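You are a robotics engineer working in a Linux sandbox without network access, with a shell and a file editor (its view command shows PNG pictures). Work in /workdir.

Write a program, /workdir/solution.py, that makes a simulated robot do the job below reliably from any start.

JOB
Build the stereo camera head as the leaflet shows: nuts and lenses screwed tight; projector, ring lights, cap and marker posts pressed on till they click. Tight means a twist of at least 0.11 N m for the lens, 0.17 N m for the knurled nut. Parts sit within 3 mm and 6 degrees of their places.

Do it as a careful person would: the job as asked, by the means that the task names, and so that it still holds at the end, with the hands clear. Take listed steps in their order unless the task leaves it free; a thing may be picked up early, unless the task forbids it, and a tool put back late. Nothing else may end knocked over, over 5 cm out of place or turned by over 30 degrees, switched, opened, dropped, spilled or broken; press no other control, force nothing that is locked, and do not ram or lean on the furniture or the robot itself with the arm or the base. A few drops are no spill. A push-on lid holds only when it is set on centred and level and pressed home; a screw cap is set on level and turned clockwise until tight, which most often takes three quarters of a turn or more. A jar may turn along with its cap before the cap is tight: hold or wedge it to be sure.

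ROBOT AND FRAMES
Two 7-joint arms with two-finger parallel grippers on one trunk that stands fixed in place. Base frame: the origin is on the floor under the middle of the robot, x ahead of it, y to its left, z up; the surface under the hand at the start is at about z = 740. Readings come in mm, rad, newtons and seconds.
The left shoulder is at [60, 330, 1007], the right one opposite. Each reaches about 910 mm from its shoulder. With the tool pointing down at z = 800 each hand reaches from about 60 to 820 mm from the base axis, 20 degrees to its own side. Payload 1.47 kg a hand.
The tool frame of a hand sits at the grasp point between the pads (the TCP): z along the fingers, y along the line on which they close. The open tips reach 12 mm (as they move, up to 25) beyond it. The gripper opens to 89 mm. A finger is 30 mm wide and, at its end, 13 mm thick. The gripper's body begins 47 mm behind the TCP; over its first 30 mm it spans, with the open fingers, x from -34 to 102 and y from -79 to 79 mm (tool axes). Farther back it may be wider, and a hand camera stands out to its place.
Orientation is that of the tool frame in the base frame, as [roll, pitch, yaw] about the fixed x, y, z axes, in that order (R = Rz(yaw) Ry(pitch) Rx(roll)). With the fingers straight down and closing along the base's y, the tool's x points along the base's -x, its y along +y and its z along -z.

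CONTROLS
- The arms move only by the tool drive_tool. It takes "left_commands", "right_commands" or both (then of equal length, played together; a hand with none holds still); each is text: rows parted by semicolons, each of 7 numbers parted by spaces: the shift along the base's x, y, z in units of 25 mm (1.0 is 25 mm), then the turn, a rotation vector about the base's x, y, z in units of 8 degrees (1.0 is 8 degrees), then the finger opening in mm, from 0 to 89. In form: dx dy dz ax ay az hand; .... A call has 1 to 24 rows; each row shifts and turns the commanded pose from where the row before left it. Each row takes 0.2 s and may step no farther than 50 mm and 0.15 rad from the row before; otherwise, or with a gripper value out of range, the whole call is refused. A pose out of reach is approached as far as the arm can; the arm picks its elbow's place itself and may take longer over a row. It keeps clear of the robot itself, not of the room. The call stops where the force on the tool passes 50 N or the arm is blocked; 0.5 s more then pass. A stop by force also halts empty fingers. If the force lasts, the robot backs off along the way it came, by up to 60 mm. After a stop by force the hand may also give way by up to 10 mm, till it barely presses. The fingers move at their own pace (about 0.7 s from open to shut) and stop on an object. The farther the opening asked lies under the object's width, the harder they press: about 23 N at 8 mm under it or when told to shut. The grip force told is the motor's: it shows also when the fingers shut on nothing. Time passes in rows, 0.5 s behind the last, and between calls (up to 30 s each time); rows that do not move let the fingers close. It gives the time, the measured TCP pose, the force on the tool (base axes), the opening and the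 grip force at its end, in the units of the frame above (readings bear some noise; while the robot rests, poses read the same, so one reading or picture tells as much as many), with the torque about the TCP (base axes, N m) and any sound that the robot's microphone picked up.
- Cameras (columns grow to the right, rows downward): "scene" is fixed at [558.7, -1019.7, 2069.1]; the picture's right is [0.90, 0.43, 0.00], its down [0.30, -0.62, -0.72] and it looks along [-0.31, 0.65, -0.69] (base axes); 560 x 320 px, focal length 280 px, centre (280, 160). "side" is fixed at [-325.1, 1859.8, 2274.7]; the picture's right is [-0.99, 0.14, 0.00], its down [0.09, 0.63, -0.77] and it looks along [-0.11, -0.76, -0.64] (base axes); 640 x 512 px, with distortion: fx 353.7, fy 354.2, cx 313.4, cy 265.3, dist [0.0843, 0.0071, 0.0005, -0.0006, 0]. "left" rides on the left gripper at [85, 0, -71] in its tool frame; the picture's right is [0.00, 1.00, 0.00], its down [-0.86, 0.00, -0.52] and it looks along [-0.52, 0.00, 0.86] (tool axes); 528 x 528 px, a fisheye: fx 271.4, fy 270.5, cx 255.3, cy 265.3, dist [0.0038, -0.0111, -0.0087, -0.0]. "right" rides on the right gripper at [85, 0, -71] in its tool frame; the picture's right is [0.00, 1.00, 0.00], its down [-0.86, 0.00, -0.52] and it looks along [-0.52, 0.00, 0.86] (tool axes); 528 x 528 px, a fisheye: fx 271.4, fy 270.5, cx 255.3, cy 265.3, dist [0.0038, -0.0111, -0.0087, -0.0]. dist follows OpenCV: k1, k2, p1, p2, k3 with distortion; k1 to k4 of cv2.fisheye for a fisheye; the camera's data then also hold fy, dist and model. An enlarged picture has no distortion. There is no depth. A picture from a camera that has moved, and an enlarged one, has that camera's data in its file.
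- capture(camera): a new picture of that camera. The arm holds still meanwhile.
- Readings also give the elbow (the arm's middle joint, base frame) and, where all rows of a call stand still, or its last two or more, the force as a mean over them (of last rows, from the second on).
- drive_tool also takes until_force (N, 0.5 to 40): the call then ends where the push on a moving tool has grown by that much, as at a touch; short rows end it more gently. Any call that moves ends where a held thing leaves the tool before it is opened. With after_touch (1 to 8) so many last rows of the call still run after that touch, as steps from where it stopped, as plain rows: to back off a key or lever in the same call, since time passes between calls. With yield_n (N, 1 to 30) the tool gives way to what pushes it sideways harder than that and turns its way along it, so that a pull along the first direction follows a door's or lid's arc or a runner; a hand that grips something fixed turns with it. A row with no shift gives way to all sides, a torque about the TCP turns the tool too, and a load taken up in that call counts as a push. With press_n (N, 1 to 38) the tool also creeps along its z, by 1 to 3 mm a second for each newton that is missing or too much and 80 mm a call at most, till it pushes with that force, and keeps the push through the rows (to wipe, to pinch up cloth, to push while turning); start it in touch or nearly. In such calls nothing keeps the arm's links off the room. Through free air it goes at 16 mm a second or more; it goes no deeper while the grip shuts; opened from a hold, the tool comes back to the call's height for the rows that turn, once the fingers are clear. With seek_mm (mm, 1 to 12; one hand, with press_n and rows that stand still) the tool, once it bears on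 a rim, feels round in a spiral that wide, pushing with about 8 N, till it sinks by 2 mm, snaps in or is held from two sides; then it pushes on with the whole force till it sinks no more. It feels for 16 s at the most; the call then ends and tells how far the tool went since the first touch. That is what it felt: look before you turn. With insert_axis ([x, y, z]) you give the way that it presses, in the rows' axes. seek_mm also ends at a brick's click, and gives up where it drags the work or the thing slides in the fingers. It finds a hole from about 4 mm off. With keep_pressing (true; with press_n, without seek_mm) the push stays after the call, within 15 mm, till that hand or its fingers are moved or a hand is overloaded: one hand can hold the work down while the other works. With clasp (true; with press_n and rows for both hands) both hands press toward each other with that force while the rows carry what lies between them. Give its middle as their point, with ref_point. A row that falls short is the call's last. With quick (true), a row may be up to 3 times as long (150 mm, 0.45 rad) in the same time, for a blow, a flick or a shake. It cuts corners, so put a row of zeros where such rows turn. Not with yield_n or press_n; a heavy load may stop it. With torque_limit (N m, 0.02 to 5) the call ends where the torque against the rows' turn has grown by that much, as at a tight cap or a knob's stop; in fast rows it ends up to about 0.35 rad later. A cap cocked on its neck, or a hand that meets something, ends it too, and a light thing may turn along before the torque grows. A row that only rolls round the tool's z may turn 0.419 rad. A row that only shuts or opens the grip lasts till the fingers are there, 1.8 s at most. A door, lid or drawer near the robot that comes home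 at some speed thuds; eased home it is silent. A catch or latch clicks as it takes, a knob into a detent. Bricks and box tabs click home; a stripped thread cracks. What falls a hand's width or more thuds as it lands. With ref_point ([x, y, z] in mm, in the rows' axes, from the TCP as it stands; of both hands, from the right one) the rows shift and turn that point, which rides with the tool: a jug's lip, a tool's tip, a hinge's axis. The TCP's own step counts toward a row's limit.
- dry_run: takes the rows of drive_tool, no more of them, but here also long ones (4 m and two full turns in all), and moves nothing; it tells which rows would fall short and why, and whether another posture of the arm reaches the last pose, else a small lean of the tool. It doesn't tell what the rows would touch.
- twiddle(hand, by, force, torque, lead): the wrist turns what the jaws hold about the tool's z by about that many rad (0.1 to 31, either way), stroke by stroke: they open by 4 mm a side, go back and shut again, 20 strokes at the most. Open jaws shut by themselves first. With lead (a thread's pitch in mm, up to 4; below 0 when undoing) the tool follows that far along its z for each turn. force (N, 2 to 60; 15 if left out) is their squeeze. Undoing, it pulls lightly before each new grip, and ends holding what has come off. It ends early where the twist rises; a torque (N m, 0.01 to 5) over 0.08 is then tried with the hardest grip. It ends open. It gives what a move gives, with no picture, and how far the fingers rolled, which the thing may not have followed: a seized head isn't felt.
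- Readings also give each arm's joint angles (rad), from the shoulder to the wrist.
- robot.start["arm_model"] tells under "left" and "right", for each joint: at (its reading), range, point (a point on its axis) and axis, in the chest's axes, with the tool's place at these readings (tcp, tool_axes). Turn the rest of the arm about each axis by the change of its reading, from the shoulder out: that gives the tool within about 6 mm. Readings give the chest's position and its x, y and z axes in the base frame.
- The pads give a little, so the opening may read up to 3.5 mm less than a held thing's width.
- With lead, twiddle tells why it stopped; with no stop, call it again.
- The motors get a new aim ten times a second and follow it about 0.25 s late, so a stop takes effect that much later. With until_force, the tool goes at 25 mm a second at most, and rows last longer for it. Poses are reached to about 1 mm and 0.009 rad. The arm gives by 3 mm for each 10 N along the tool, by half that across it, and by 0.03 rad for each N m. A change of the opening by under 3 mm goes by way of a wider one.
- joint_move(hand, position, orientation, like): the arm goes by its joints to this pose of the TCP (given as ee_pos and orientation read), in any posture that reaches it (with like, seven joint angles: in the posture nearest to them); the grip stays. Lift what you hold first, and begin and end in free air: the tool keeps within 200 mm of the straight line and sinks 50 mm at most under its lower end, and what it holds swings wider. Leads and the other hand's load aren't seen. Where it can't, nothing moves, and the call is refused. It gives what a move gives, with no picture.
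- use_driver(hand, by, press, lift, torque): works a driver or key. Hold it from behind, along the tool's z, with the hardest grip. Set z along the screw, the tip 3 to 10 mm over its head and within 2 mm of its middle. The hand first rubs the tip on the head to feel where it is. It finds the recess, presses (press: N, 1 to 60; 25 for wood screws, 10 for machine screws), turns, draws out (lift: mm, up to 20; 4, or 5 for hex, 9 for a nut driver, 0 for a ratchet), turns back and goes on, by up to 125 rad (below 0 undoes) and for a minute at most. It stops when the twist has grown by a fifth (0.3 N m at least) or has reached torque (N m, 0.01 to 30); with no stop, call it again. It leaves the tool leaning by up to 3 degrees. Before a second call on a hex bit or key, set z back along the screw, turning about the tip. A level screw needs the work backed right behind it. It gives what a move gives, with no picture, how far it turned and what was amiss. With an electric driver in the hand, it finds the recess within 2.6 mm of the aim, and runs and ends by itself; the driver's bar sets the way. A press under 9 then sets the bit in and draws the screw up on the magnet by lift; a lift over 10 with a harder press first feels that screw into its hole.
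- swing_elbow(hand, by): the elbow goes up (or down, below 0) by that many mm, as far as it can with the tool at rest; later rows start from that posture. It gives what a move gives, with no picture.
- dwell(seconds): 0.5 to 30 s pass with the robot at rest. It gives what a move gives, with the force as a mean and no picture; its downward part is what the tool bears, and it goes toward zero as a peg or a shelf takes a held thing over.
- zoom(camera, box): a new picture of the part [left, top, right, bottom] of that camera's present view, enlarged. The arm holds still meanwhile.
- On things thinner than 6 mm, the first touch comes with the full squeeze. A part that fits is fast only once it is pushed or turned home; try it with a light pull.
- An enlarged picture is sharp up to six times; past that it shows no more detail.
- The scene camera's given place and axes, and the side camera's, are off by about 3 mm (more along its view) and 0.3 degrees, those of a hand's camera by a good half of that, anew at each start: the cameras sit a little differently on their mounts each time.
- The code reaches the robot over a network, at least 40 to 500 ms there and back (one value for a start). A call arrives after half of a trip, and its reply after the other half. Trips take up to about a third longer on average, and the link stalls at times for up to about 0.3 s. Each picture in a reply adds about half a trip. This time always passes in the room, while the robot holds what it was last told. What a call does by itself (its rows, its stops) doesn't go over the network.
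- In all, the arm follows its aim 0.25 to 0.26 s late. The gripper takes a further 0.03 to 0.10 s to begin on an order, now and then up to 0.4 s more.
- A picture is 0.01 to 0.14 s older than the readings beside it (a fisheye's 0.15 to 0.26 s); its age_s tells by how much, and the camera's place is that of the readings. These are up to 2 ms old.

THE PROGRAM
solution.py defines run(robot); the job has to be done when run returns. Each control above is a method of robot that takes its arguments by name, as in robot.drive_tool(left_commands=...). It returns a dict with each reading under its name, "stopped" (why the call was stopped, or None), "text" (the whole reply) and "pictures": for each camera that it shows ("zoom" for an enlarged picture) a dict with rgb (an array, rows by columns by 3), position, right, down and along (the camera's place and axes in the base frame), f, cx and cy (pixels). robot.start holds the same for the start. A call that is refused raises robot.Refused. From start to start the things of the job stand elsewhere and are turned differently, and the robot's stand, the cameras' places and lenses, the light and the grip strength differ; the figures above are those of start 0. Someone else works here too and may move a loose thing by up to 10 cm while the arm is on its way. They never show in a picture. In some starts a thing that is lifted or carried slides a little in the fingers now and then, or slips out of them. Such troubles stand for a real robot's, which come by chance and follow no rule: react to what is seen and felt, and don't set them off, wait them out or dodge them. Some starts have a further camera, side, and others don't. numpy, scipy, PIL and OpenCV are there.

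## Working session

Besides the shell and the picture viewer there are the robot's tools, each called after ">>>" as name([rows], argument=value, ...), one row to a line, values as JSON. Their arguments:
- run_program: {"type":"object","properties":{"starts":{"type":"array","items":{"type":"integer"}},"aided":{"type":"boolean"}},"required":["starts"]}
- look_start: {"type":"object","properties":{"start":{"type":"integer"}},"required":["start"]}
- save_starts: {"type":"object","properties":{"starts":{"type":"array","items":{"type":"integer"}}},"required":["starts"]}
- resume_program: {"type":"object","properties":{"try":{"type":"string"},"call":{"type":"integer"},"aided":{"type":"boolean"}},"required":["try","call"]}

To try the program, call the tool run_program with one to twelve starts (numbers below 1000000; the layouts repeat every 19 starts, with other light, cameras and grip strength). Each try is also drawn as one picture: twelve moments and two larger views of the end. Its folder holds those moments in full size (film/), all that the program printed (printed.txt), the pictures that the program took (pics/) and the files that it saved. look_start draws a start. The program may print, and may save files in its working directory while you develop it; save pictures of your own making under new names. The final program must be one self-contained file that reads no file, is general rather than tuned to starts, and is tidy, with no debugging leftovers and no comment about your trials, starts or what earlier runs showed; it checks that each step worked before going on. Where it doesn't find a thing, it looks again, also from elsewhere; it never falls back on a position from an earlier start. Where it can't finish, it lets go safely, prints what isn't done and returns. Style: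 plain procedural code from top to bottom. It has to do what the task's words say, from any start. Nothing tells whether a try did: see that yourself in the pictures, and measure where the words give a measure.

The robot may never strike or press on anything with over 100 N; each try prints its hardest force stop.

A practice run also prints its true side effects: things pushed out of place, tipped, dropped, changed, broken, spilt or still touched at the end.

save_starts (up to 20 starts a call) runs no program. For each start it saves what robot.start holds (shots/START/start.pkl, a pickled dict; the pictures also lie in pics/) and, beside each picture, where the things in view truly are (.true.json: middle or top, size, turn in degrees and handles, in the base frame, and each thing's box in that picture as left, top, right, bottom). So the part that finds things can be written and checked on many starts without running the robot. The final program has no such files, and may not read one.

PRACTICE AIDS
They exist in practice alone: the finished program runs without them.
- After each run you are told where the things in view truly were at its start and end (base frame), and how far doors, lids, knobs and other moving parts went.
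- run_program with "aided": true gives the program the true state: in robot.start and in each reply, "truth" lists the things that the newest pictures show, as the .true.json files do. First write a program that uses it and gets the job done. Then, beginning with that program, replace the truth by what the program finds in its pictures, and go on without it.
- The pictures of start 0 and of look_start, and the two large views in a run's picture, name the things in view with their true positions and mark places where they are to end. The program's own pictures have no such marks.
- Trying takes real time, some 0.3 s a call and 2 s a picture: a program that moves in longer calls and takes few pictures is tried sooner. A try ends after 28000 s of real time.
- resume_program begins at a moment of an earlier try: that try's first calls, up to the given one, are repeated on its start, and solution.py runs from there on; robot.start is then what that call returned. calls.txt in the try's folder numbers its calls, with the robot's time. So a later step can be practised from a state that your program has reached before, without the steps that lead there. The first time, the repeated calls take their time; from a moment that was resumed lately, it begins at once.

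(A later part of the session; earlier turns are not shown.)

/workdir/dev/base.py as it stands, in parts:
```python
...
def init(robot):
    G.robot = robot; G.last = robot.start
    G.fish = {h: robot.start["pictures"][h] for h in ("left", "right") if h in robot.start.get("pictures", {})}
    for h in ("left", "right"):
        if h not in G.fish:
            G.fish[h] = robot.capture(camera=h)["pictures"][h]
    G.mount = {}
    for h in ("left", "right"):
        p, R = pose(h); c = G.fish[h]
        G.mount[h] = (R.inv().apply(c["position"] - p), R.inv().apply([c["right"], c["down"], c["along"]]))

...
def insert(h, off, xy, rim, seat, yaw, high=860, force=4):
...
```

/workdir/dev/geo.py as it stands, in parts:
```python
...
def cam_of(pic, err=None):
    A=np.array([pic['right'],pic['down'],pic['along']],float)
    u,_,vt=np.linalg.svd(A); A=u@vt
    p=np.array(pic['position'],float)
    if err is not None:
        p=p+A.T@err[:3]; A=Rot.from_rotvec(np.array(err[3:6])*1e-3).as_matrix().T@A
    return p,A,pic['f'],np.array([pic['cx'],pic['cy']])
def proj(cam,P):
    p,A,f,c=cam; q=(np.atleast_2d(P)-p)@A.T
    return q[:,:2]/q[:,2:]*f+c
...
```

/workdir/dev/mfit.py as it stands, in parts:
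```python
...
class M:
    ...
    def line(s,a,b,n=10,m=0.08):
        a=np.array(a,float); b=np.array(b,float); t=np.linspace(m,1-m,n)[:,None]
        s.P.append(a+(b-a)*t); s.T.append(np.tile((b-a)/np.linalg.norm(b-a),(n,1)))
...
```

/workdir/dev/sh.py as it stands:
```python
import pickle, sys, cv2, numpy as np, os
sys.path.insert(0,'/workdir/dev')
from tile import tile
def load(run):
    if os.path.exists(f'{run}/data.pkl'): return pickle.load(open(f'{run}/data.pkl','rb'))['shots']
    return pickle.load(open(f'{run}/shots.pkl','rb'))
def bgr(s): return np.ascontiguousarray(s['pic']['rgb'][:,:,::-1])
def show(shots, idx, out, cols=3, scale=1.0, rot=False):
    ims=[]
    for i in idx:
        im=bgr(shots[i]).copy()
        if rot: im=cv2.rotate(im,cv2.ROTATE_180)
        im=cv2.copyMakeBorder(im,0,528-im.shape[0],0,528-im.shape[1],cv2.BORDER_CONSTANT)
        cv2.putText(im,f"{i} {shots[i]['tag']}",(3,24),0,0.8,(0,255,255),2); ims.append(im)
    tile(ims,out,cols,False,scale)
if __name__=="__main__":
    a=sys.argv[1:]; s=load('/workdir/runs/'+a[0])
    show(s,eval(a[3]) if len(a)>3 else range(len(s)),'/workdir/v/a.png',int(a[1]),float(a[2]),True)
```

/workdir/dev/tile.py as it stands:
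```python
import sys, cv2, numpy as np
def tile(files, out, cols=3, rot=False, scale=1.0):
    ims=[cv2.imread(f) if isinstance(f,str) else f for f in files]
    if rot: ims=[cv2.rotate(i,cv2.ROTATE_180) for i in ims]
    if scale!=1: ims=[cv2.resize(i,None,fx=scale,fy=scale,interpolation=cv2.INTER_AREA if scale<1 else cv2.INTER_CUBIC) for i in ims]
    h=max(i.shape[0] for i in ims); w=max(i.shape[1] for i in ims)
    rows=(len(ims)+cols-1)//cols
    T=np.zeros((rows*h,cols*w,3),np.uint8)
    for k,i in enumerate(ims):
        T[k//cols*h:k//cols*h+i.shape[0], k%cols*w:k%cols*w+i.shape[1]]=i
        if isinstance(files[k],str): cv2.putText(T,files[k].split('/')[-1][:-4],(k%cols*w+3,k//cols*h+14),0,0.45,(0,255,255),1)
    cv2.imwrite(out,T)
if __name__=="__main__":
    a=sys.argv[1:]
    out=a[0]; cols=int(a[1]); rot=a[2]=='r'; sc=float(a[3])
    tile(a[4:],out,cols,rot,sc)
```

>>> run_program(starts=[0])

```text
start 0: the program ran to its end; ended at 20 s after 11 calls; force stops 0; side effects: none; picture: runs/020_start0/film.png
truly, at the start (base frame, mm): face plate middle [738.0, 13.0, 744.0], turned -90.0 degrees; camera module middle [699.0, 272.0, 761.0], turned 164.0 degrees; camera module middle [553.0, -229.0, 761.0], turned 30.0 degrees; dot projector middle [468.0, 179.0, 765.0], turned 91.0 degrees; diffuser cap middle [429.0, 112.0, 746.0], turned 123.0 degrees; lens middle [523.0, 299.0, 759.0], turned -42.0 degrees; ring light middle [545.0, 182.0, 747.0], turned -178.0 degrees; knurled nut middle [610.0, 293.0, 748.0], turned -43.0 degrees; lens middle [575.0, -403.0, 759.0], turned 93.0 degrees; ring light middle [741.0, -201.0, 747.0], turned 48.0 degrees; knurled nut middle [621.0, -211.0, 748.0], turned 160.0 degrees; marker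 post middle [460.0, 50.0, 789.0], turned 90.0 degrees; marker post middle [460.0, -10.0, 789.0], turned 90.0 degrees; marker post middle [460.0, -70.0, 789.0], turned 90.0 degrees; stereo head body middle [595.0, -10.0, 767.0], turned -90.0 degrees
truly, at the end (base frame, mm): face plate middle [738.0, 13.0, 744.0], turned -90.0 degrees; camera module middle [699.0, 272.0, 761.0], turned 164.0 degrees; camera module middle [553.0, -229.0, 761.0], turned 30.0 degrees; dot projector middle [468.0, 179.0, 765.0], turned 91.0 degrees; diffuser cap middle [429.0, 112.0, 746.0], turned 123.0 degrees; lens middle [523.0, 299.0, 759.0], turned -42.0 degrees; ring light middle [545.0, 182.0, 747.0], turned -178.0 degrees; knurled nut middle [610.0, 293.0, 748.0], turned -43.0 degrees; lens middle [575.0, -403.0, 759.0], turned 93.0 degrees; ring light middle [741.0, -201.0, 747.0], turned 48.0 degrees; knurled nut middle [621.0, -211.0, 748.0], turned 160.0 degrees; marker post middle [460.0, 50.0, 789.0], turned 90.0 degrees; marker post middle [460.0, -10.0, 789.0], turned 90.0 degrees; marker post middle [460.0, -70.0, 789.0], turned 90.0 degrees; stereo head body middle [595.0, -10.0, 767.0], turned -90.0 degrees
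2 mv r [ 480.5 -121.2 1178.8] F[-0.3, 0.8, 0.3] T[-0.05, 0.02, -0.01] gap 88.8/0.2 J7 -2.211 
6 mv l [431.8 -59.  928.5] F[-0.3, -0.6, -0.1] T[0.01, -0.01, 0.0] gap 88.8/0.1 J7 -2.978 
8 mv l [432.  -58.9 928.5] F[0.5, 0.4, -0.4] T[-0.01, 0.03, 0.01] gap 75.9/0.1 J7 -2.979 
11 mv l [432.  -58.9 928.5] F[-0.3, 0.3, 0.5] T[0.02, 0.01, -0.01] gap 40.1/0.0 J7 -2.979 
13 mv l [432.  -58.9 928.5] F[-0.4, 0.0, -0.9] T[-0.04, 0.01, 0.01] gap 20.3/0.0 J7 -2.979 
17 mv l [430.  -59.4 929.1] F[0.0, -0.1, 0.7] T[0.0, -0.04, 0.0] gap 20.3/0.1 J7 -1.449 
20 mv l [429.9 -59.5 929.1] F[0.3, 0.6, 0.4] T[0.03, -0.02, 0.0] gap 40.1/0.0 J7 -1.45
```

```bash
cd /workdir; python3 - <<'EOF'
import sys; sys.path.insert(0,'dev')
from sh import *
from geo import *
S=load('runs/020_start0'); ims=[]
for s in S:
    p,Q,g=s['other']; cam=cam_of(s['pic'])
    a=np.arange(-120,130,0.4); z=np.arange(-190,40,0.4); A,Z=np.meshgrid(a,z)
    P=np.c_[0*A.ravel(),A.ravel(),Z.ravel()] if s['tag'][:2]=='yz' else np.c_[A.ravel(),0*A.ravel(),Z.ravel()]
    uv=proj(cam,P@Q.T+p).astype(np.float32)
    im=cv2.remap(bgr(s),uv[:,0].reshape(A.shape),uv[:,1].reshape(A.shape),cv2.INTER_LINEAR)
    im=(255*(im/255.)**0.6).astype(np.uint8)
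    for v in range(-120,130,20):
        c=int((v+120)/.4); cv2.line(im,(c,0),(c,999),(0,200,255),1); cv2.putText(im,str(v),(c+1,12),0,.35,(0,0,255),1)
    for v in range(-180,40,20):
        c=int((v+190)/.4); cv2.line(im,(0,c),(999,c),(0,200,255),1); cv2.putText(im,str(v),(1,c-2),0,.35,(0,0,255),1)
    ims.append(im); print(Q.T@(cam[0]-p))
tile(ims,'v/a.png',2,False,1.0)
EOF
```

```text
[-321.37139815  -26.90742652   19.51191557]
[-321.37167523  -26.90677779   19.50824617]
[-321.37125979  -26.90774814   19.51375075]
[  23.00790061 -320.82407459   20.60872804]
```

View /workdir/v/a.png

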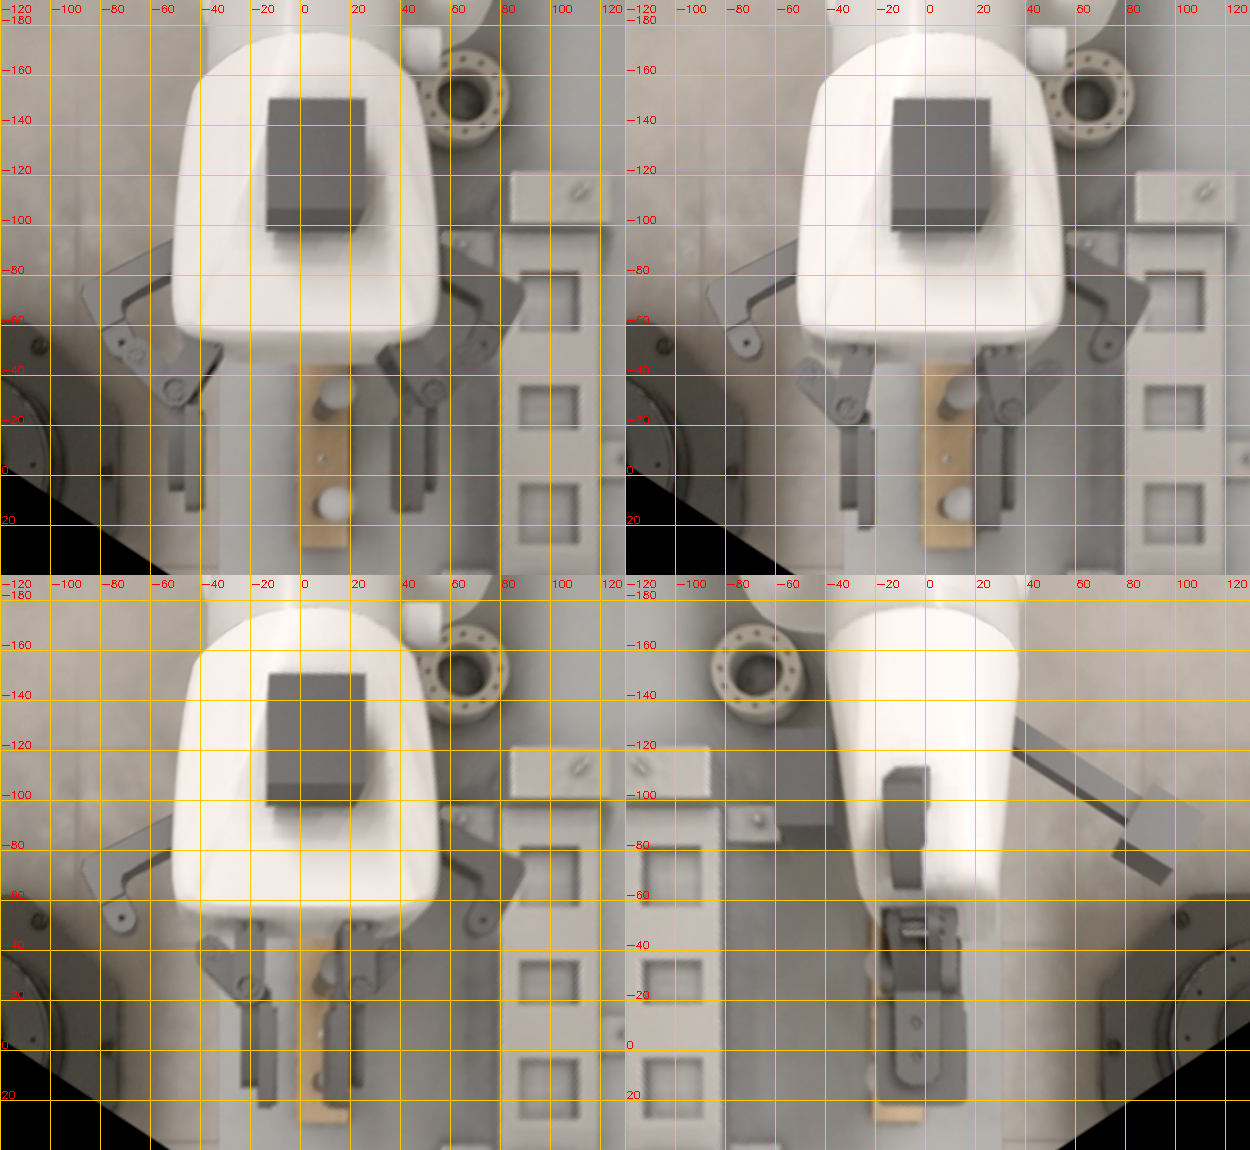

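```bash
cd /workdir; python3 dev/sh.py 019_start15 7 0.5 'range(16,len(s))'
```

```text
(no output)
```

View /workdir/v/a.png

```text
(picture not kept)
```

```bash
cd /workdir; sed -n 1,40p dev/fit_body.py; grep -n "def \|circle\|rect\|cyl\|th=" dev/fit_parts.py | head -40
```

```text
import sys; sys.path.insert(0,'dev')
from sh import *; from mfit import *
s=load('runs/005_start0'); idx=[1,2,3,5,6,7,9,10,11,13,14,15]
pics=[s[i]['pic'] for i in idx]
th=dict(X=595,Y=-10,Z=740,yaw=0,hw=29,hl=135,zb=24,ze=40,yi=106.5,py=64,pw=18.6,px=18.6,mw=13.6,mx=18.6,zt=9,tx=61,tw=10,y1=-110,y2=101,y3=-30,pegx=50,pegr=3,pegz=20,sx=8,sy=121,sr=3,sz=55,pf=10,pegt=2.2)
for k in range(6): th['e%d'%k]=0
for v in range(4):
    for k in range(6): th['v%d%d'%(v,k)]=0
def build(t):
    m=M(); hw=t['hw']; hl=t['hl']
    for sg in (-1,1):
        m.line((sg*hw,-t['yi'],t['zb']),(sg*hw,t['yi'],t['zb']),50,.02)
        a,b=sorted((sg*t['yi'],sg*hl)); m.rect(-hw,hw,a,b,t['ze']); m.box(-hw,hw,a,b,0,t['ze'])
        m.rect(-t['px'],t['px'],sg*t['py']-t['pw'],sg*t['py']+t['pw'],t['zb'])
        m.cyl(t['sx'],sg*t['sy'],t['sr'],t['ze'],t['sz'])
        m.circle(t['sx'],sg*t['sy'],t['sr']-.6,t['sz'],12)
        m.line((-hw,sg*t['yi'],t['zb']),(hw,sg*t['yi'],t['zb']))
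    m.rect(-t['mx'],t['mx'],-t['mw'],t['mw'],t['zb'])
    m.box(-hw,hw,-hl,hl,0,t['zb'])
    for sg,y in ((-1,t['y1']),(-1,t['y2']),(1,t['y3'])):
        m.line((sg*hw,y-t['tw'],t['zt']),(sg*t['tx'],y-t['tw'],t['zt'])); m.line((sg*hw,y+t['tw'],t['zt']),(sg*t['tx'],y+t['tw'],t['zt'])); m.line((sg*t['tx'],y-t['tw'],t['zt']),(sg*t['tx'],y+t['tw'],t['zt']))
        m.cyl(sg*t['pegx'],y,t['pegr'],t['zt'],t['pegz'],5); m.circle(sg*t['pegx'],y,t['pegt'],t['pegz'],12)
    return m
def place(t,i):
    return Rz(t['yaw']),np.array([t['X'],t['Y'],t['Z']],float),np.array([t['e%d'%k]+t['v%d%d'%(i//3,k)] for k in range(6)])
geo='hw hl zb ze yi py pw px mw mx zt tx tw y1 y2 y3 pegx pegr pegz sx sy sr sz pegt'.split()
E=['e%d'%k for k in range(6)]; V=['v%d%d'%(v,k) for v in range(4) for k in range(6)]
prior={k:(0,1.5 if int(k[-1])<3 else 3) for k in E}
th=multifit(pics,build,th,['X','Y','yaw']+E,place,(12,8,6),prior)
th=multifit(pics,build,th,['X','Y','yaw']+E+geo,place,(6,4,3,2,2),prior,('v/a.png',4,0.9))
print({k:round(float(v),2) for k,v in th.items() if k[0]!='v'})
prior.update({k:(0,.3 if int(k[-1])<3 else 1) for k in V})
th=multifit(pics,build,th,['X','Y','yaw']+E+geo+V,place,(3,2,2),prior)
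print({k:round(float(v),2) for k,v in th.items()})
print('--- scale fixed')
th.update(hl=135,py=64,zb=22,ze=38,zt=8,pegz=18.5,sz=54,y1=-110,y2=100,y3=-30)
for k in V: th[k]=0
prior.update({k:(0,5 if int(k[-1])<3 else 3) for k in E})
g2=[g for g in geo if g not in('hl','py','zb')]
th=multifit(pics,build,th,['X','Y','yaw']+E,place,(12,8,6),prior)
6:def run(name,idx,build,th,fixed=(),err=err,free0=('X','Y'),rs=(20,12,8)):
7:    pics=[s[i]['pic'] for i in idx]; th=dict(yaw=0,Z=740)|th
11:    th=multifit(pics,build,th,list(free0)+U,place,rs,pr)
13:    th=multifit(pics,build,th,fr,place,(8,6,4,3,3),pr,('v/%s.png'%name,len(idx),0.8)); outs.append('v/%s.png'%name)
15:def module(t):
16:    m=M(); a=t['a']; m.rect(-a,a,-a,a,t['h']); m.rect(-a,a,-a,a,0); m.box(-a,a,-a,a,0,t['h'])
19:    m.cyl(0,0,t['r'],t['h'],t['H']); m.circle(0,0,t['r'],t['H']); m.circle(0,0,t['ri'],t['H']); m.circle(0,0,t['r'],t['h']); return m
21:def nut(t):
22:    m=M(); m.cyl(0,0,t['r'],t['z0'],t['H']); m.circle(0,0,t['r']-.3,t['H']); m.circle(0,0,t['r'],t['z0']); m.circle(0,0,t['ri'],t['H'],20); m.circle(0,0,t['rf'],0,30); return m
24:def lens(t):
25:    m=M(); m.cyl(0,0,t['r'],t['zs'],t['H']);m.cyl(0,0,t['r2'],t['z0'],t['zs']); m.circle(0,0,t['r']-.5,t['H']); m.circle(0,0,t['r2'],t['z0']); m.circle(0,0,t['ri'],t['H']); m.circle(0,0,t['rf'],0,30); m.circle(0,0,t['r']+.01,t['zs']); return m
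27:def ring(t):
28:    m=M(); m.cyl(0,0,t['r'],0,t['H']); m.circle(0,0,t['r'],t['H']); m.circle(0,0,t['r'],0); m.circle(0,0,t['ri'],t['H']); return m
30:def plate(t):
31:    m=M(); m.rect(-t['hw'],t['hw'],-t['hl'],t['hl'],t['H'],30); m.circle(0,0,t['rm'],t['H'])
33:        for k in('r1','r2','r3'): m.circle(0,sg*t['py'],t[k],t['H'])
34:        m.circle(t['sx'],sg*t['sy'],t['rs'],t['H'],16)
38:def cap(t):
39:    m=M(); m.cyl(0,0,t['r'],0,t['H']); m.circle(0,0,t['r']-.2,t['H']); m.circle(0,0,t['r'],0); return m
41:def projector(t):
42:    m=M(); a=t['a'];b=t['b']; m.rect(-a,a,-b,b,t['h']); m.rect(-a,a,-b,b,0); m.box(-a,a,-b,b,0,t['h'])
45:    m.cyl(0,0,t['r'],t['h'],t['H']); m.circle(0,0,t['r']-1,t['H']); m.circle(0,0,t['ri'],t['H']); m.circle(0,0,t['r'],t['h']); return m
47:def post(t):
48:    m=M(); m.cyl(0,0,t['r'],0,t['h'],20); m.circle(0,0,t['r'],0);m.circle(0,0,t['r']-.5,t['h']); m.balls.append((0,0,t['zb'],t['rb'])); return m
```

```bash
mkdir -p /workdir/src; cd /workdir; cat > src/a_head.py <<'EOF'
"""Builds the stereo camera head with a two-armed robot.

The hand cameras find the parts by matching edge models of them. Every part is then
looked at closely, gripped, measured in the fingers, set on its place by touch, and
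checked. Lengths are in mm, forces in N, angles in degrees unless said otherwise.
"""
from types import SimpleNamespace as Record

import cv2
import numpy as np
from scipy.spatial.transform import Rotation

SIDE = {"left": 1, "right": -1}
UP = np.array([0.0, 0.0, 1.0])
WORK_AREA = (210, 860, -560, 560)
TONES = ("white", "dark", "red", "teal", "light")

# What is known of the robot and of the table.
state = Record(robot=None, reading={}, table=740.0, hands={}, things=[], body=None, built=[])


class Trouble(Exception):
    """A step did not work out."""


# ------------------------------------------------------------------ poses

def turn(axis, degrees):
    return Rotation.from_euler(axis, degrees, degrees=True).as_matrix()


def pose(position, rotation=np.eye(3)):
    matrix = np.eye(4)
    matrix[:3, :3], matrix[:3, 3] = rotation, position
    return matrix


def apply(matrix, points):
    return np.asarray(points, float) @ matrix[:3, :3].T + matrix[:3, 3]


def shifted(matrix, shift):
    return pose(matrix[:3, 3] + shift, matrix[:3, :3])


def heading(matrix):
    return np.degrees(np.arctan2(matrix[1, 0], matrix[0, 0]))


def tilt(matrix):
    return np.degrees(np.arccos(np.clip(matrix[2, 2], -1, 1)))


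def turn_between(first, second):
    """The rotation vector, in rad, that leads from one pose's attitude to the other's."""
    return Rotation.from_matrix(second[:3, :3] @ first[:3, :3].T).as_rotvec()


def apart(first, second):
    """The distance between two poses, seen from above."""
    return np.linalg.norm(first[:2, 3] - second[:2, 3])


def fingers_down(yaw, lean=0.0):
    """A tool attitude. At yaw 0 the camera is on the robot's side; a positive lean raises it."""
    return turn("z", yaw) @ turn("y", lean) @ np.diag([-1.0, 1.0, -1.0])


# ------------------------------------------------------------------ shapes
# A shape holds edges (point, direction), solids that hide what is behind them
# (boxes, upright rods, balls), and spots of known colour.

SHAPE_COLUMNS = {"edges": 6, "boxes": 6, "rods": 5, "balls": 4, "spots": 4}


def shape(*pieces, **rows):
    return {key: np.vstack([np.reshape(piece.get(key, []), (-1, width)) for piece in (*pieces, rows)])
            for key, width in SHAPE_COLUMNS.items()}


def moved(piece, x, y, z):
    shift = {"edges": [x, y, z, 0, 0, 0], "boxes": [x, y, z] * 2, "rods": [x, y, 0, z, z],
             "balls": [x, y, z, 0], "spots": [x, y, z, 0]}
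    return {key: piece[key] + shift[key] for key in SHAPE_COLUMNS}


def line(start, end):
    start, span = np.array(start, float), np.subtract(end, start)
    length = np.linalg.norm(span)
    count = int(np.sqrt(length) * 1.6) + 1
    steps = (np.arange(count)[:, None] + 0.75) / (count + 0.5)
    return shape(edges=np.c_[start + steps * span, np.tile(span / length, (count, 1))])


def frame(x0, x1, y0, y1, z):
    corners = [(x0, y0, z), (x1, y0, z), (x1, y1, z), (x0, y1, z)]
    return shape(*(line(corners[i - 1], corners[i]) for i in range(4)))


def round_trip(count):
    angles = (np.arange(count) + 0.5) * 2 * np.pi / count
    return np.cos(angles), np.sin(angles)


def circle(radius, z):
    cos, sin = round_trip(int(np.sqrt(radius) * 9))
    return shape(edges=np.c_[radius * cos, radius * sin, z + 0 * cos, -sin, cos, 0 * cos])


def block(x0, x1, y0, y1, z0, z1):
    return shape(frame(x0, x1, y0, y1, z1), boxes=[x0, y0, z0, x1, y1, z1])


def cube(half_x, half_y, height):
    """A block with all its edges, which are slightly rounded."""
    x, y = half_x - 0.25, half_y - 0.25
    uprights = [line((i * x, j * y, 0), (i * x, j * y, height)) for i in (-1, 1) for j in (-1, 1)]
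    return shape(block(-x, x, -y, y, 0.25, height - 0.25), frame(-x, x, -y, y, 0.25), *uprights)


def rod(radius, z0, z1, bevel=0.0):
    return shape(circle(radius - bevel, z0 + bevel), circle(radius - bevel, z1 - bevel),
                 rods=[0, 0, radius, z0, z1])


def paint(tone, radius, z, count=8):
    cos, sin = round_trip(count)
    return shape(spots=np.c_[radius * cos, radius * sin, z + 0 * cos, TONES.index(tone) + 0 * cos])


def dabs(tone, *points):
    return shape(spots=[(*point, TONES.index(tone)) for point in points])


EYES = [(0, -64), (0, 64)]
STUDS = [(8, -120.3), (8, 120.3)]
PEGS = [(50, -30), (-50, -110), (-50, 100)]

STUD = rod(3, 0, 16, 0.3)
PEG = shape(circle(2.2, 10.5), frame(-11, 11, -10.5, 10.5, 0), rods=[0, 0, 3, 0, 9])
BODY = shape(
    block(-29, 29, -106, 106, 0, 22), block(-29, 29, -135, -106, 0, 38), block(-29, 29, 106, 135, 0, 38),
    frame(-18.8, 18.8, -13.8, 13.8, 22),
    *(frame(-18.8, 18.8, y - 18.8, y + 18.8, 22) for _, y in EYES),
    *(moved(STUD, x, y, 38) for x, y in STUDS),
    *(block(*sorted((np.sign(x) * 29, np.sign(x) * 61)), y - 10.5, y + 10.5, 0, 8) for x, y in PEGS),
    *(moved(shape(circle(2.2, 10.5), rods=[0, 0, 3, 0, 9]), x, y, 8) for x, y in PEGS),
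    dabs("light", *((x, y, 38) for x in (-20, 20) for y in (-120, 120))))
PLATE = shape(
    block(-29, 29, -135, 135, 0, 8), circle(11.9, 8),
    *(moved(shape(circle(15.3, 8), circle(22.9, 8), circle(26.6, 8), paint("teal", 19, 8, 4),
                  paint("light", 24.8, 8, 4)), x, y, 0) for x, y in EYES),
    *(moved(circle(3.65, 8), x, y, 0) for x, y in STUDS),
    dabs("teal", *((x, y, 8) for x in (-20, 20) for y in (-120, -25, 25, 120))),
    dabs("teal", *((-x, y, 8) for x, y in STUDS)))
MODULE = shape(cube(18, 18, 30), rod(14.5, 30, 42), circle(11.4, 42), paint("light", 13, 42, 4),
               paint("teal", 21, 30, 4), paint("dark", 4, 42, 4))
PROJECTOR = shape(cube(18, 13, 30), rod(11, 30, 50, 0.4), circle(7, 50), paint("dark", 6, 50, 4),
                  dabs("red", *((x, y, 30) for x in (-15, 15) for y in (-9, 0, 9))))
NUT = shape(rod(12.2, 4, 17, 0.2), circle(3.4, 17), rod(7.5, 0, 4), paint("light", 8, 17))
LENS = shape(rod(16, 20.5, 39, 0.3), rod(15.3, 6, 19), circle(11.8, 39), rod(11, 0, 6),
             paint("dark", 13.5, 39), paint("dark", 6, 39, 4))
RING = shape(rod(27, 0, 14, 0.1), circle(17, 14), paint("white", 18.7, 14, 7), paint("white", 25.5, 14))
CAP = shape(rod(14.5, 0, 12.5, 0.3), paint("white", 11, 12.5), paint("white", 1.5, 12.5, 4))
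POST = shape(rod(7, 0, 57, 0.3), paint("light", 4, 80.2, 4), balls=[0, 0, 71.5, 9.5])


def kind(form, size, height, symmetry, grip_at=0.0, **more):
    """size: half widths along x and y; symmetry: the turn after which it looks the same;
    grip_at: how far above its foot the fingertips end."""
    return Record(shape=form, size=size, height=height, symmetry=symmetry, grip_at=grip_at, **more)


KINDS = {
    "body": kind(BODY, (29, 135), 54, 360),
    "plate": kind(PLATE, (29, 135), 8, 360, 1),
    "ring light": kind(RING, (27, 27), 14, 0, 2.5),
    "camera module": kind(MODULE, (18, 18), 42, 90, 16),
    "projector": kind(PROJECTOR, (18, 13), 50, 180, 16),
    "lens": kind(LENS, (16, 16), 39, 0, 14),
    "marker post": kind(POST, (9.5, 9.5), 81, 0, 58),
    "cap": kind(CAP, (14.5, 14.5), 12.5, 0, 2),
    "nut": kind(NUT, (12.3, 12.3), 17, 0, 4.5),
}


def tip_reach(gap):
    """How far the fingertips stand beyond the TCP at this opening."""
    return np.sqrt(56.3 ** 2 - ((gap - 17) / 2) ** 2) - 31.1


def hand_boxes(gap):
    """The fingers, their links, the housing, its side levers, its plug and the camera."""
    inner, tip = gap / 2, tip_reach(gap)
    return np.array([[-15, inner, tip - 44, 15, inner + 13, tip], [-15, -inner - 13, tip - 44, 15, -inner, tip],
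                     [-16, inner, -50, 16, inner + 33, tip - 42], [-16, -inner - 33, -50, 16, -inner, tip - 42],
                     [-31, -52, -180, 31, 52, -46], [-11, -87, -95, 11, 87, -46],
                     [-58, -20, -135, -30, 20, -84], [35, -22, -135, 111, 22, -65]])


def outline(form, eye):
    """A shape's edges together with the rims of its rods and balls as seen from the eye."""
    parts = [form["edges"]]
    for x, y, radius, z0, z1 in form["rods"]:
        away = eye[:2] - (x, y)
        spread = np.arccos(min(radius / (np.linalg.norm(away) + 1e-9), 1))
        for angle in np.arctan2(away[1], away[0]) + np.array([-spread, spread]):
            at = (x + radius * np.cos(angle), y + radius * np.sin(angle))
            parts.append(line((*at, z0), (*at, z1))["edges"])
    for *centre, radius in form["balls"]:
        view = eye - centre
        distance = np.linalg.norm(view)
        axes = np.linalg.svd(view[None])[2][[1, 2, 0]]
        rim = circle(radius * np.sqrt(1 - (radius / distance) ** 2), 0)["edges"]
        parts.append(np.c_[rim[:, :3] @ axes + centre + view * (radius / distance) ** 2, rim[:, 3:] @ axes])
    return np.vstack(parts)


def hidden(form, points, eye, margin):
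    """Which points the shape's solids, grown by the margin, hide from the eye."""
    ray = eye - points
    ray[np.abs(ray) < 1e-6] = 1e-6
    result = np.zeros(len(points), bool)
    for box in form["boxes"]:
        low, high = (box[:3] - margin - points) / ray, (box[3:] + margin - points) / ray
        enter, leave = np.minimum(low, high).max(1), np.maximum(low, high).min(1)
        result |= (enter < leave) & (leave > 0) & (enter < 1)
    for x, y, radius, z0, z1 in form["rods"]:
        offset = points[:, :2] - (x, y)
        a, b = (ray[:, :2] ** 2).sum(1), (offset * ray[:, :2]).sum(1)
        root = np.sqrt(np.maximum(b * b - a * ((offset ** 2).sum(1) - (radius + margin) ** 2), 0))
        low, high = (z0 - margin - points[:, 2]) / ray[:, 2], (z1 + margin - points[:, 2]) / ray[:, 2]
        enter = np.maximum((-b - root) / a, np.minimum(low, high))
        leave = np.minimum((-b + root) / a, np.maximum(low, high))
        result |= (enter < leave) & (leave > 0) & (enter < 1)
    for *centre, radius in form["balls"]:
        along = np.clip(((centre - points) * ray).sum(1) / (ray ** 2).sum(1), 0, 1)
        result |= np.linalg.norm(points + along[:, None] * ray - centre, axis=1) < radius + margin
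    return result


# ------------------------------------------------------------------ reading pictures

def make_view(hand, picture, blockers):
    """A pinhole picture with its camera; blockers are (shape, pose) pairs that stand in the way."""
    image = cv2.GaussianBlur(picture["rgb"].astype(np.float32), (0, 0), 0.8)
    pixels = image[::6, ::6].reshape(-1, 3) + 1
    level = pixels.mean(1)
    usual = np.percentile(level, 65)
    plain = (np.ptp(pixels, axis=1) < 0.16 * level) & (level > 0.6 * usual) & (level < 1.4 * usual)
    left, _, right = np.linalg.svd(np.array([picture["right"], picture["down"], picture["along"]], float).T)
    return Record(hand=hand, image=image, blockers=blockers, mount=pose(picture["position"], left @ right),
                  grey=np.median(pixels[plain] if plain.sum() > 100 else pixels, axis=0),
                  focal=picture["f"], centre=np.array([picture["cx"], picture["cy"]]))


def camera_of(view):
    return view.mount @ state.hands[view.hand].camera_error


def project(view, points):
    local = apply(np.linalg.inv(camera_of(view)), points)
    return local[..., :2] / np.maximum(local[..., 2:], 1.0) * view.focal + view.centre


def in_picture(view, pixels):
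    return ((pixels > 3) & (pixels < np.array(view.image.shape[1::-1]) - 4)).all(-1)


def sample(image, pixels):
    return cv2.remap(image, pixels.astype(np.float32), None, cv2.INTER_LINEAR, borderMode=cv2.BORDER_REPLICATE)


def tones(view, colours):
    """How well colours fit each of TONES, from 0 to 1, judged against the table's grey."""
    red, green, blue = np.moveaxis(colours / view.grey + 0.02, -1, 0)
    level = (red + green + blue) / 3
    warm, cool = (red - green) / (red + green), (blue - red) / (blue + red)
    neutral = (0.14 - np.abs(cool)) / 0.06
    return np.clip([np.minimum((level - 1.0) / 0.2, neutral), (0.8 - level) / 0.2, (warm - 0.1) / 0.15,
                    np.minimum((cool - 0.04) / 0.06, (1.1 - level) / 0.2),
                    np.minimum((level - 0.6) / 0.2, neutral)], 0, 1)


def in_sight(view, form, place, points):
    """Which points, given in the frame of the shape at this place, the picture shows."""
    eye, world = camera_of(view)[:3, 3], apply(place, points)
    seen = in_picture(view, project(view, world)) & ~hidden(form, points, apply(np.linalg.inv(place), eye), -0.45)
    for blocker, blocker_place in view.blockers:
        back = np.linalg.inv(blocker_place)
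        seen &= ~hidden(blocker, apply(back, world), apply(back, eye), 1.0)
    return seen


def edge_misfits(view, form, place, reach):
    """Looks for the shape's edges up to reach mm from where they should be. Gives the edge
    points, the direction in which each is measured, its misfit in mm and its clarity."""
    eye = camera_of(view)[:3, 3]
    edges = outline(form, apply(np.linalg.inv(place), eye))
    edges = edges[in_sight(view, form, place, edges[:, :3])]
    points, along = apply(place, edges[:, :3]), edges[:, 3:] @ place[:3, :3].T
    if len(points) < 6:
        return np.zeros((0, 3)), np.zeros((0, 3)), np.zeros(0), np.zeros(0)
    across = np.cross(along, points - eye)
    across /= np.linalg.norm(across, axis=1, keepdims=True) + 1e-9
    pixels = project(view, points)
    tangent = project(view, points + 0.01 * along) - pixels
    tangent /= np.linalg.norm(tangent, axis=1, keepdims=True) + 1e-12
    normal = tangent[:, ::-1] * (1, -1)
    scale = ((project(view, points + 0.01 * across) - pixels) * normal).sum(1) / 0.01
    span = np.maximum(reach * np.abs(scale), 1.5)[:, None]
    steps = np.arange(-span.max() - 1.5, span.max() + 1.5, 0.5)
    track = pixels[:, None] + steps[:, None] * normal[:, None]
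    profile = np.mean([sample(view.image, track + k * tangent[:, None]) for k in (-2, -1, 0, 1, 2)], axis=0)
    slope = np.sqrt(((profile[:, 2:] - profile[:, :-2]) ** 2).mean(2)) * 130 / view.grey.mean()
    before, peak, after, steps = slope[:, :-2], slope[:, 1:-1], slope[:, 2:], steps[2:-2]
    merit = np.sqrt(np.minimum(peak, 25)) * np.exp(-(steps / span) ** 2)
    merit *= (peak >= before) & (peak > after) & (np.abs(steps) <= span)
    best = np.arange(len(points)), merit.argmax(1)
    bend = np.minimum(before[best] - 2 * peak[best] + after[best], -1e-6)
    offset = steps[best[1]] + 0.25 * np.clip((before[best] - after[best]) / bend, -2, 2)
    clarity = np.clip((peak[best] - 1.5) / 4, 0, 1) * (merit[best] > 0)
    return points, across, offset / scale, clarity


def twist_rows(points, across, place):
    """How a small shift (mm) and turn (rad) of a frame, in its own axes, moves edges across."""
    return np.c_[across @ place[:3, :3], np.cross(points - place[:3, 3], across) @ place[:3, :3]]


def twisted(place, twist):
    return place @ pose(twist[:3], Rotation.from_rotvec(twist[3:]).as_matrix())


def twist_to(place, other):
    step = np.linalg.inv(place) @ other
    return np.r_[step[:3, 3], Rotation.from_matrix(step[:3, :3]).as_rotvec()]


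def solve_robustly(rows, misfits, clarity, reach, drift, leeway):
    """The step that best removes the misfits while the total drift stays within its leeway."""
    step, stiffness = np.zeros(len(drift)), (0.5 / leeway) ** 2
    for _ in range(8):
        weights = clarity / (1 + ((misfits - rows @ step) / (0.25 * reach + 0.05)) ** 2)
        step = np.linalg.solve(rows.T @ (rows * weights[:, None]) + np.diag(stiffness),
                               rows.T @ (weights * misfits) - stiffness * drift)
    return step


def leeway_of(x, y, z, roll, pitch, yaw):
    return np.maximum(np.r_[x, y, z, np.radians([roll, pitch, yaw])], 1e-5)


def fit(form, start, views, leeway, reach=4.0, axes=None):
    """Moves the shape till its edges lie on those in the pictures. The leeway tells how freely
    it may shift and turn, along its own axes or along those given."""
    handle = first = start if axes is None else pose(start[:3, 3], axes)
    to_shape = np.linalg.inv(handle) @ start
    for width in [reach * 0.62 ** k for k in range(12) if reach * 0.62 ** k > 0.7] + [0.7]:
        found = [edge_misfits(view, form, handle @ to_shape, width) for view in views]
        points, across, misfits, clarity = (np.concatenate(column) for column in zip(*found))
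        rows = twist_rows(points, across, handle)
        handle = twisted(handle, solve_robustly(rows, misfits, clarity, width, twist_to(first, handle), leeway))
    return handle @ to_shape


def likeness(form, place, view):
    """How well a picture bears out the shape at this place: the share of its edges that is
    found, the share of its colours that is right, and the number of edge points in sight."""
    points, _, misfits, clarity = edge_misfits(view, form, place, 0.7)
    spots = form["spots"][in_sight(view, form, place, form["spots"][:, :3])]
    colour = 1.0
    if len(spots):
        fits = tones(view, sample(view.image, project(view, apply(place, spots[:, :3]))[None])[0])
        wanted = spots[:, 3].astype(int)
        colour = np.min([fits[tone, wanted == tone].mean() for tone in set(wanted)])
    return (clarity.mean() if len(points) else 0.0), colour, len(points)


def plan_maps(views, area, cell, z):
    """Edge directions and tones on a level plane, averaged over the pictures that show it."""
    x, y = np.meshgrid(np.arange(area[0], area[1], cell), np.arange(area[2], area[3], cell), indexing="ij")
    grid = np.dstack([x, y, z + 0 * x])
    total, count = np.zeros((2 + len(TONES), *x.shape), np.float32), np.zeros(x.shape, np.float32)
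    for view in views:
        pixels = project(view, grid)
        inside = in_picture(view, pixels)
        if not inside.any():
            continue
        blur = 0.4 * cell * view.focal / (camera_of(view)[2, 3] - z)
        top = sample(cv2.GaussianBlur(view.image, (0, 0), blur), pixels)
        gx, gy = (cv2.Sobel(top / view.grey, cv2.CV_32F, j, i, scale=1 / 8) for i, j in ((1, 0), (0, 1)))
        strength = (gx * gx + gy * gy).mean(2) + 0.025 ** 2
        total[0] += inside * (gx * gx - gy * gy).mean(2) / strength
        total[1] += inside * (2 * gx * gy).mean(2) / strength
        total[2:] += inside * tones(view, top)
        count += inside
    return total / np.maximum(count, 1)


def marks_from_above(form, place):
    """The level edges and the spots of a shape that show from all round above it."""
    back = np.linalg.inv(place)
    edges = outline(form, apply(back, (0.1, 0.1, 400)))
    edges = edges[np.abs(edges[:, 3:] @ place[2, :3]) < 0.5]
    eyes = apply(back, [(150 * cos, 150 * sin, 400) for cos, sin in zip(*round_trip(5))])
    edges, spots = (rows[np.mean([hidden(form, rows[:, :3], eye, -0.45) for eye in eyes], axis=0) < limit]
                    for rows, limit in ((edges, 0.3), (form["spots"], 0.5)))
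    return edges[::len(edges) // 120 + 1], spots


def candidates(name, views, area, rest, count):
    """The likeliest poses of a thing in an area; rest is its pose at the origin on its support."""
    spec = KINDS[name]
    cell = 2.5 if spec.size[1] > 100 else 1.25
    edges, spots = marks_from_above(spec.shape, rest)
    border = int(np.linalg.norm(apply(rest, edges[:, :3])[:, :2], axis=1).max() / cell) + 3
    wide = np.add(area, np.array([-1, 1, -1, 1]) * border * cell)
    full_turn = spec.symmetry if tilt(rest) < 1 else 360
    maps, best, best_yaw = {}, None, None

    def shifted_map(point):
        level = 2 * round(point[2] / 2)
        if level not in maps:
            maps[level] = plan_maps(views, wide, cell, state.table + level)
        i, j = np.rint(point[:2] / cell).astype(int) + border
        return maps[level][:, i:i - 2 * border, j:j - 2 * border]

    for yaw in np.arange(0, max(full_turn, 1), min(10, 130 / border)):
        place = pose((0, 0, 0), turn("z", yaw)) @ rest
        score = 0
        for point, along in zip(apply(place, edges[:, :3]), edges[:, 3:] @ place[:3, :3].T):
            layers, (u, v) = shifted_map(point), along[:2].astype(np.float32)
            score = score + (v * v - u * u) * layers[0] - 2 * u * v * layers[1]
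        score = np.maximum(score / len(edges), 0)
        for tone in set(spots[:, 3].astype(int)):
            chosen = apply(place, spots[spots[:, 3] == tone, :3])
            score *= 0.15 + 0.85 * sum(shifted_map(point)[2 + tone] for point in chosen) / len(chosen)
        if best is None:
            best, best_yaw = score, np.zeros(score.shape)
        best_yaw[score > best] = yaw
        best = np.maximum(best, score)
    result, near = [], int(spec.size[0] / cell)
    for _ in range(count):
        i, j = np.unravel_index(best.argmax(), best.shape)
        if best[i, j] < 0.06:
            break
        result.append(pose((area[0] + i * cell, area[2] + j * cell, state.table), turn("z", best_yaw[i, j])) @ rest)
        result[-1] = (result[-1], best[i, j])
        best[max(i - near, 0):i + near, max(j - near, 0):j + near] = 0
    return result
EOF
cat > dev/off.py <<'EOF'
import sys,pickle,time,glob; sys.path.insert(0,'/workdir/dev')
exec(open('/workdir/src/a_head.py').read())
from tile import tile
NAME={"stereo head body":"body","face plate":"plate","dot projector":"projector","diffuser cap":"cap","knurled nut":"nut"}
def nm(t): return NAME.get(t['name'],t['name'])
def reset():
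    for h in SIDE: state.hands[h]=Record(camera_error=np.eye(4))
    state.table=740.
def tool(s): return pose(s['pose'][0],Rotation.from_euler('xyz',s['pose'][1]).as_matrix())
def mk(s): return make_view(s['hand'],s['pic'],[(shape(boxes=hand_boxes(s['gap'])[:6]),tool(s))])
def data(r): return pickle.load(open(r+'/data.pkl','rb'))
def truths(D):
    T={}
    for t in D['start']['truth']+[t for s in D['shots'][:8] for t in s['truth']]:
        if nm(t) in KINDS: T[(nm(t),tuple(t['centre']))]=t
    return list(T.values())
def tpose(t):
    n=nm(t); return pose((t['centre'][0],t['centre'][1],748 if n=='marker post' else 740),turn('z',t['yaw']+90))
def draw(view,items,k=1):
    im=cv2.resize(np.clip(view.image[:,:,::-1],0,255).astype(np.uint8),None,fx=k,fy=k)
    for form,place in items:
        p,a,m,c=edge_misfits(view,form,place,0.7)
        for u,w in zip(project(view,p),c): cv2.circle(im,tuple(np.round(((u+.5)*k-.5)*16).astype(int)),20,(0,255,0) if w>.5 else (0,0,255),-1,cv2.LINE_AA,4)
    return im
RUNS=[f'/workdir/runs/019_start{n}' for n in (4,6,7,8,9,10,11,12,15)]
EOF
cat > dev/t1.py <<'EOF'
exec(open('/workdir/dev/off.py').read())
for r in RUNS[:3]:
    reset(); D=data(r); V=[mk(s) for s in D['shots'][:8]]; T=truths(D)
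    for n in KINDS:
        t0=time.time()
        C=candidates(n,V,WORK_AREA,pose((0,0,8 if n=='marker post' else 0)),5)
        out=[]
        for p,sc in C:
            d=min((apart(p,tpose(t)),i) for i,t in enumerate(T) if nm(t)==n)
            out.append(f"{sc:.2f}"+(f"*({d[0]:.1f},{(heading(p)-heading(tpose(T[d[1]]))+180)%360-180:.0f})" if d[0]<8 else ""))
        print(r[-3:],n,out,round(time.time()-t0,1))
EOF
python3 dev/t1.py
```

```text
rt4 body ['0.66*(2.5,0)', '0.27', '0.21', '0.21', '0.19'] 7.4
rt4 plate ['0.74*(2.1,-1)', '0.22', '0.19', '0.16', '0.15'] 4.4
rt4 ring light ['0.92*(1.9,0)', '0.88*(2.1,6)', '0.31', '0.27', '0.24'] 1.5
rt4 camera module ['0.85*(1.6,2)', '0.61*(3.6,-94)', '0.14', '0.13', '0.12'] 4.1
rt4 projector ['0.42*(2.8,-176)', '0.17', '0.10', '0.09', '0.08'] 4.9
rt4 lens ['0.71*(1.4,87)', '0.71*(2.4,98)', '0.62', '0.58', '0.52'] 2.4
rt4 marker post ['0.86*(2.8,-180)', '0.82', '0.65', '0.60', '0.58'] 2.4
rt4 cap ['0.96*(2.8,20)', '0.51', '0.48', '0.42', '0.34'] 1.5
rt4 nut ['0.95*(2.9,9)', '0.93*(0.6,-163)', '0.49', '0.48', '0.47'] 1.5
rt6 body ['0.65*(2.5,0)', '0.25', '0.22', '0.22', '0.21'] 6.9
rt6 plate ['0.71*(2.1,-1)', '0.20', '0.19', '0.17', '0.16'] 4.4
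rt6 ring light ['0.95*(2.1,-21)', '0.85*(1.6,45)', '0.38', '0.32', '0.21'] 1.5
rt6 camera module ['0.78*(1.8,93)', '0.71*(0.6,-90)', '0.12', '0.11', '0.08'] 3.9
rt6 projector ['0.58*(3.6,-2)', '0.12', '0.09', '0.08', '0.07'] 4.8
rt6 lens ['0.68*(1.8,54)', '0.66*(2.5,-32)', '0.59', '0.55', '0.55'] 2.5
rt6 marker post ['0.94', '0.75*(1.2,-180)', '0.69', '0.67', '0.64*(2.5,-180)'] 2.2
rt6 cap ['0.96*(1.8,-161)', '0.49', '0.32', '0.32', '0.30'] 1.2
rt6 nut ['0.93*(0.8,-26)', '0.88*(0.9,82)', '0.47', '0.46', '0.45'] 1.2
rt7 body ['0.71*(0.0,0)', '0.24', '0.24', '0.22', '0.21'] 6.8
rt7 plate ['0.75*(1.1,1)', '0.27', '0.20', '0.16', '0.15'] 4.4
rt7 ring light ['0.98*(1.7,154)', '0.87*(0.5,159)', '0.32', '0.30', '0.25'] 1.4
rt7 camera module ['0.70*(1.1,180)', '0.61*(1.2,-175)', '0.13', '0.10', '0.10'] 3.8
rt7 projector ['0.56*(0.6,-180)', '0.10', '0.08', '0.08', '0.08'] 4.5
rt7 lens ['0.72*(1.6,86)', '0.69*(1.8,8)', '0.66', '0.52', '0.52'] 2.2
rt7 marker post ['0.93*(1.2,-180)', '0.72', '0.65*(1.2,-180)', '0.65*(0.0,-180)', '0.60'] 2.1
rt7 cap ['0.94*(0.5,122)', '0.43', '0.41', '0.30', '0.30'] 1.3
rt7 nut ['0.89*(2.0,-148)', '0.81*(1.0,-27)', '0.50', '0.49', '0.47'] 1.2
```

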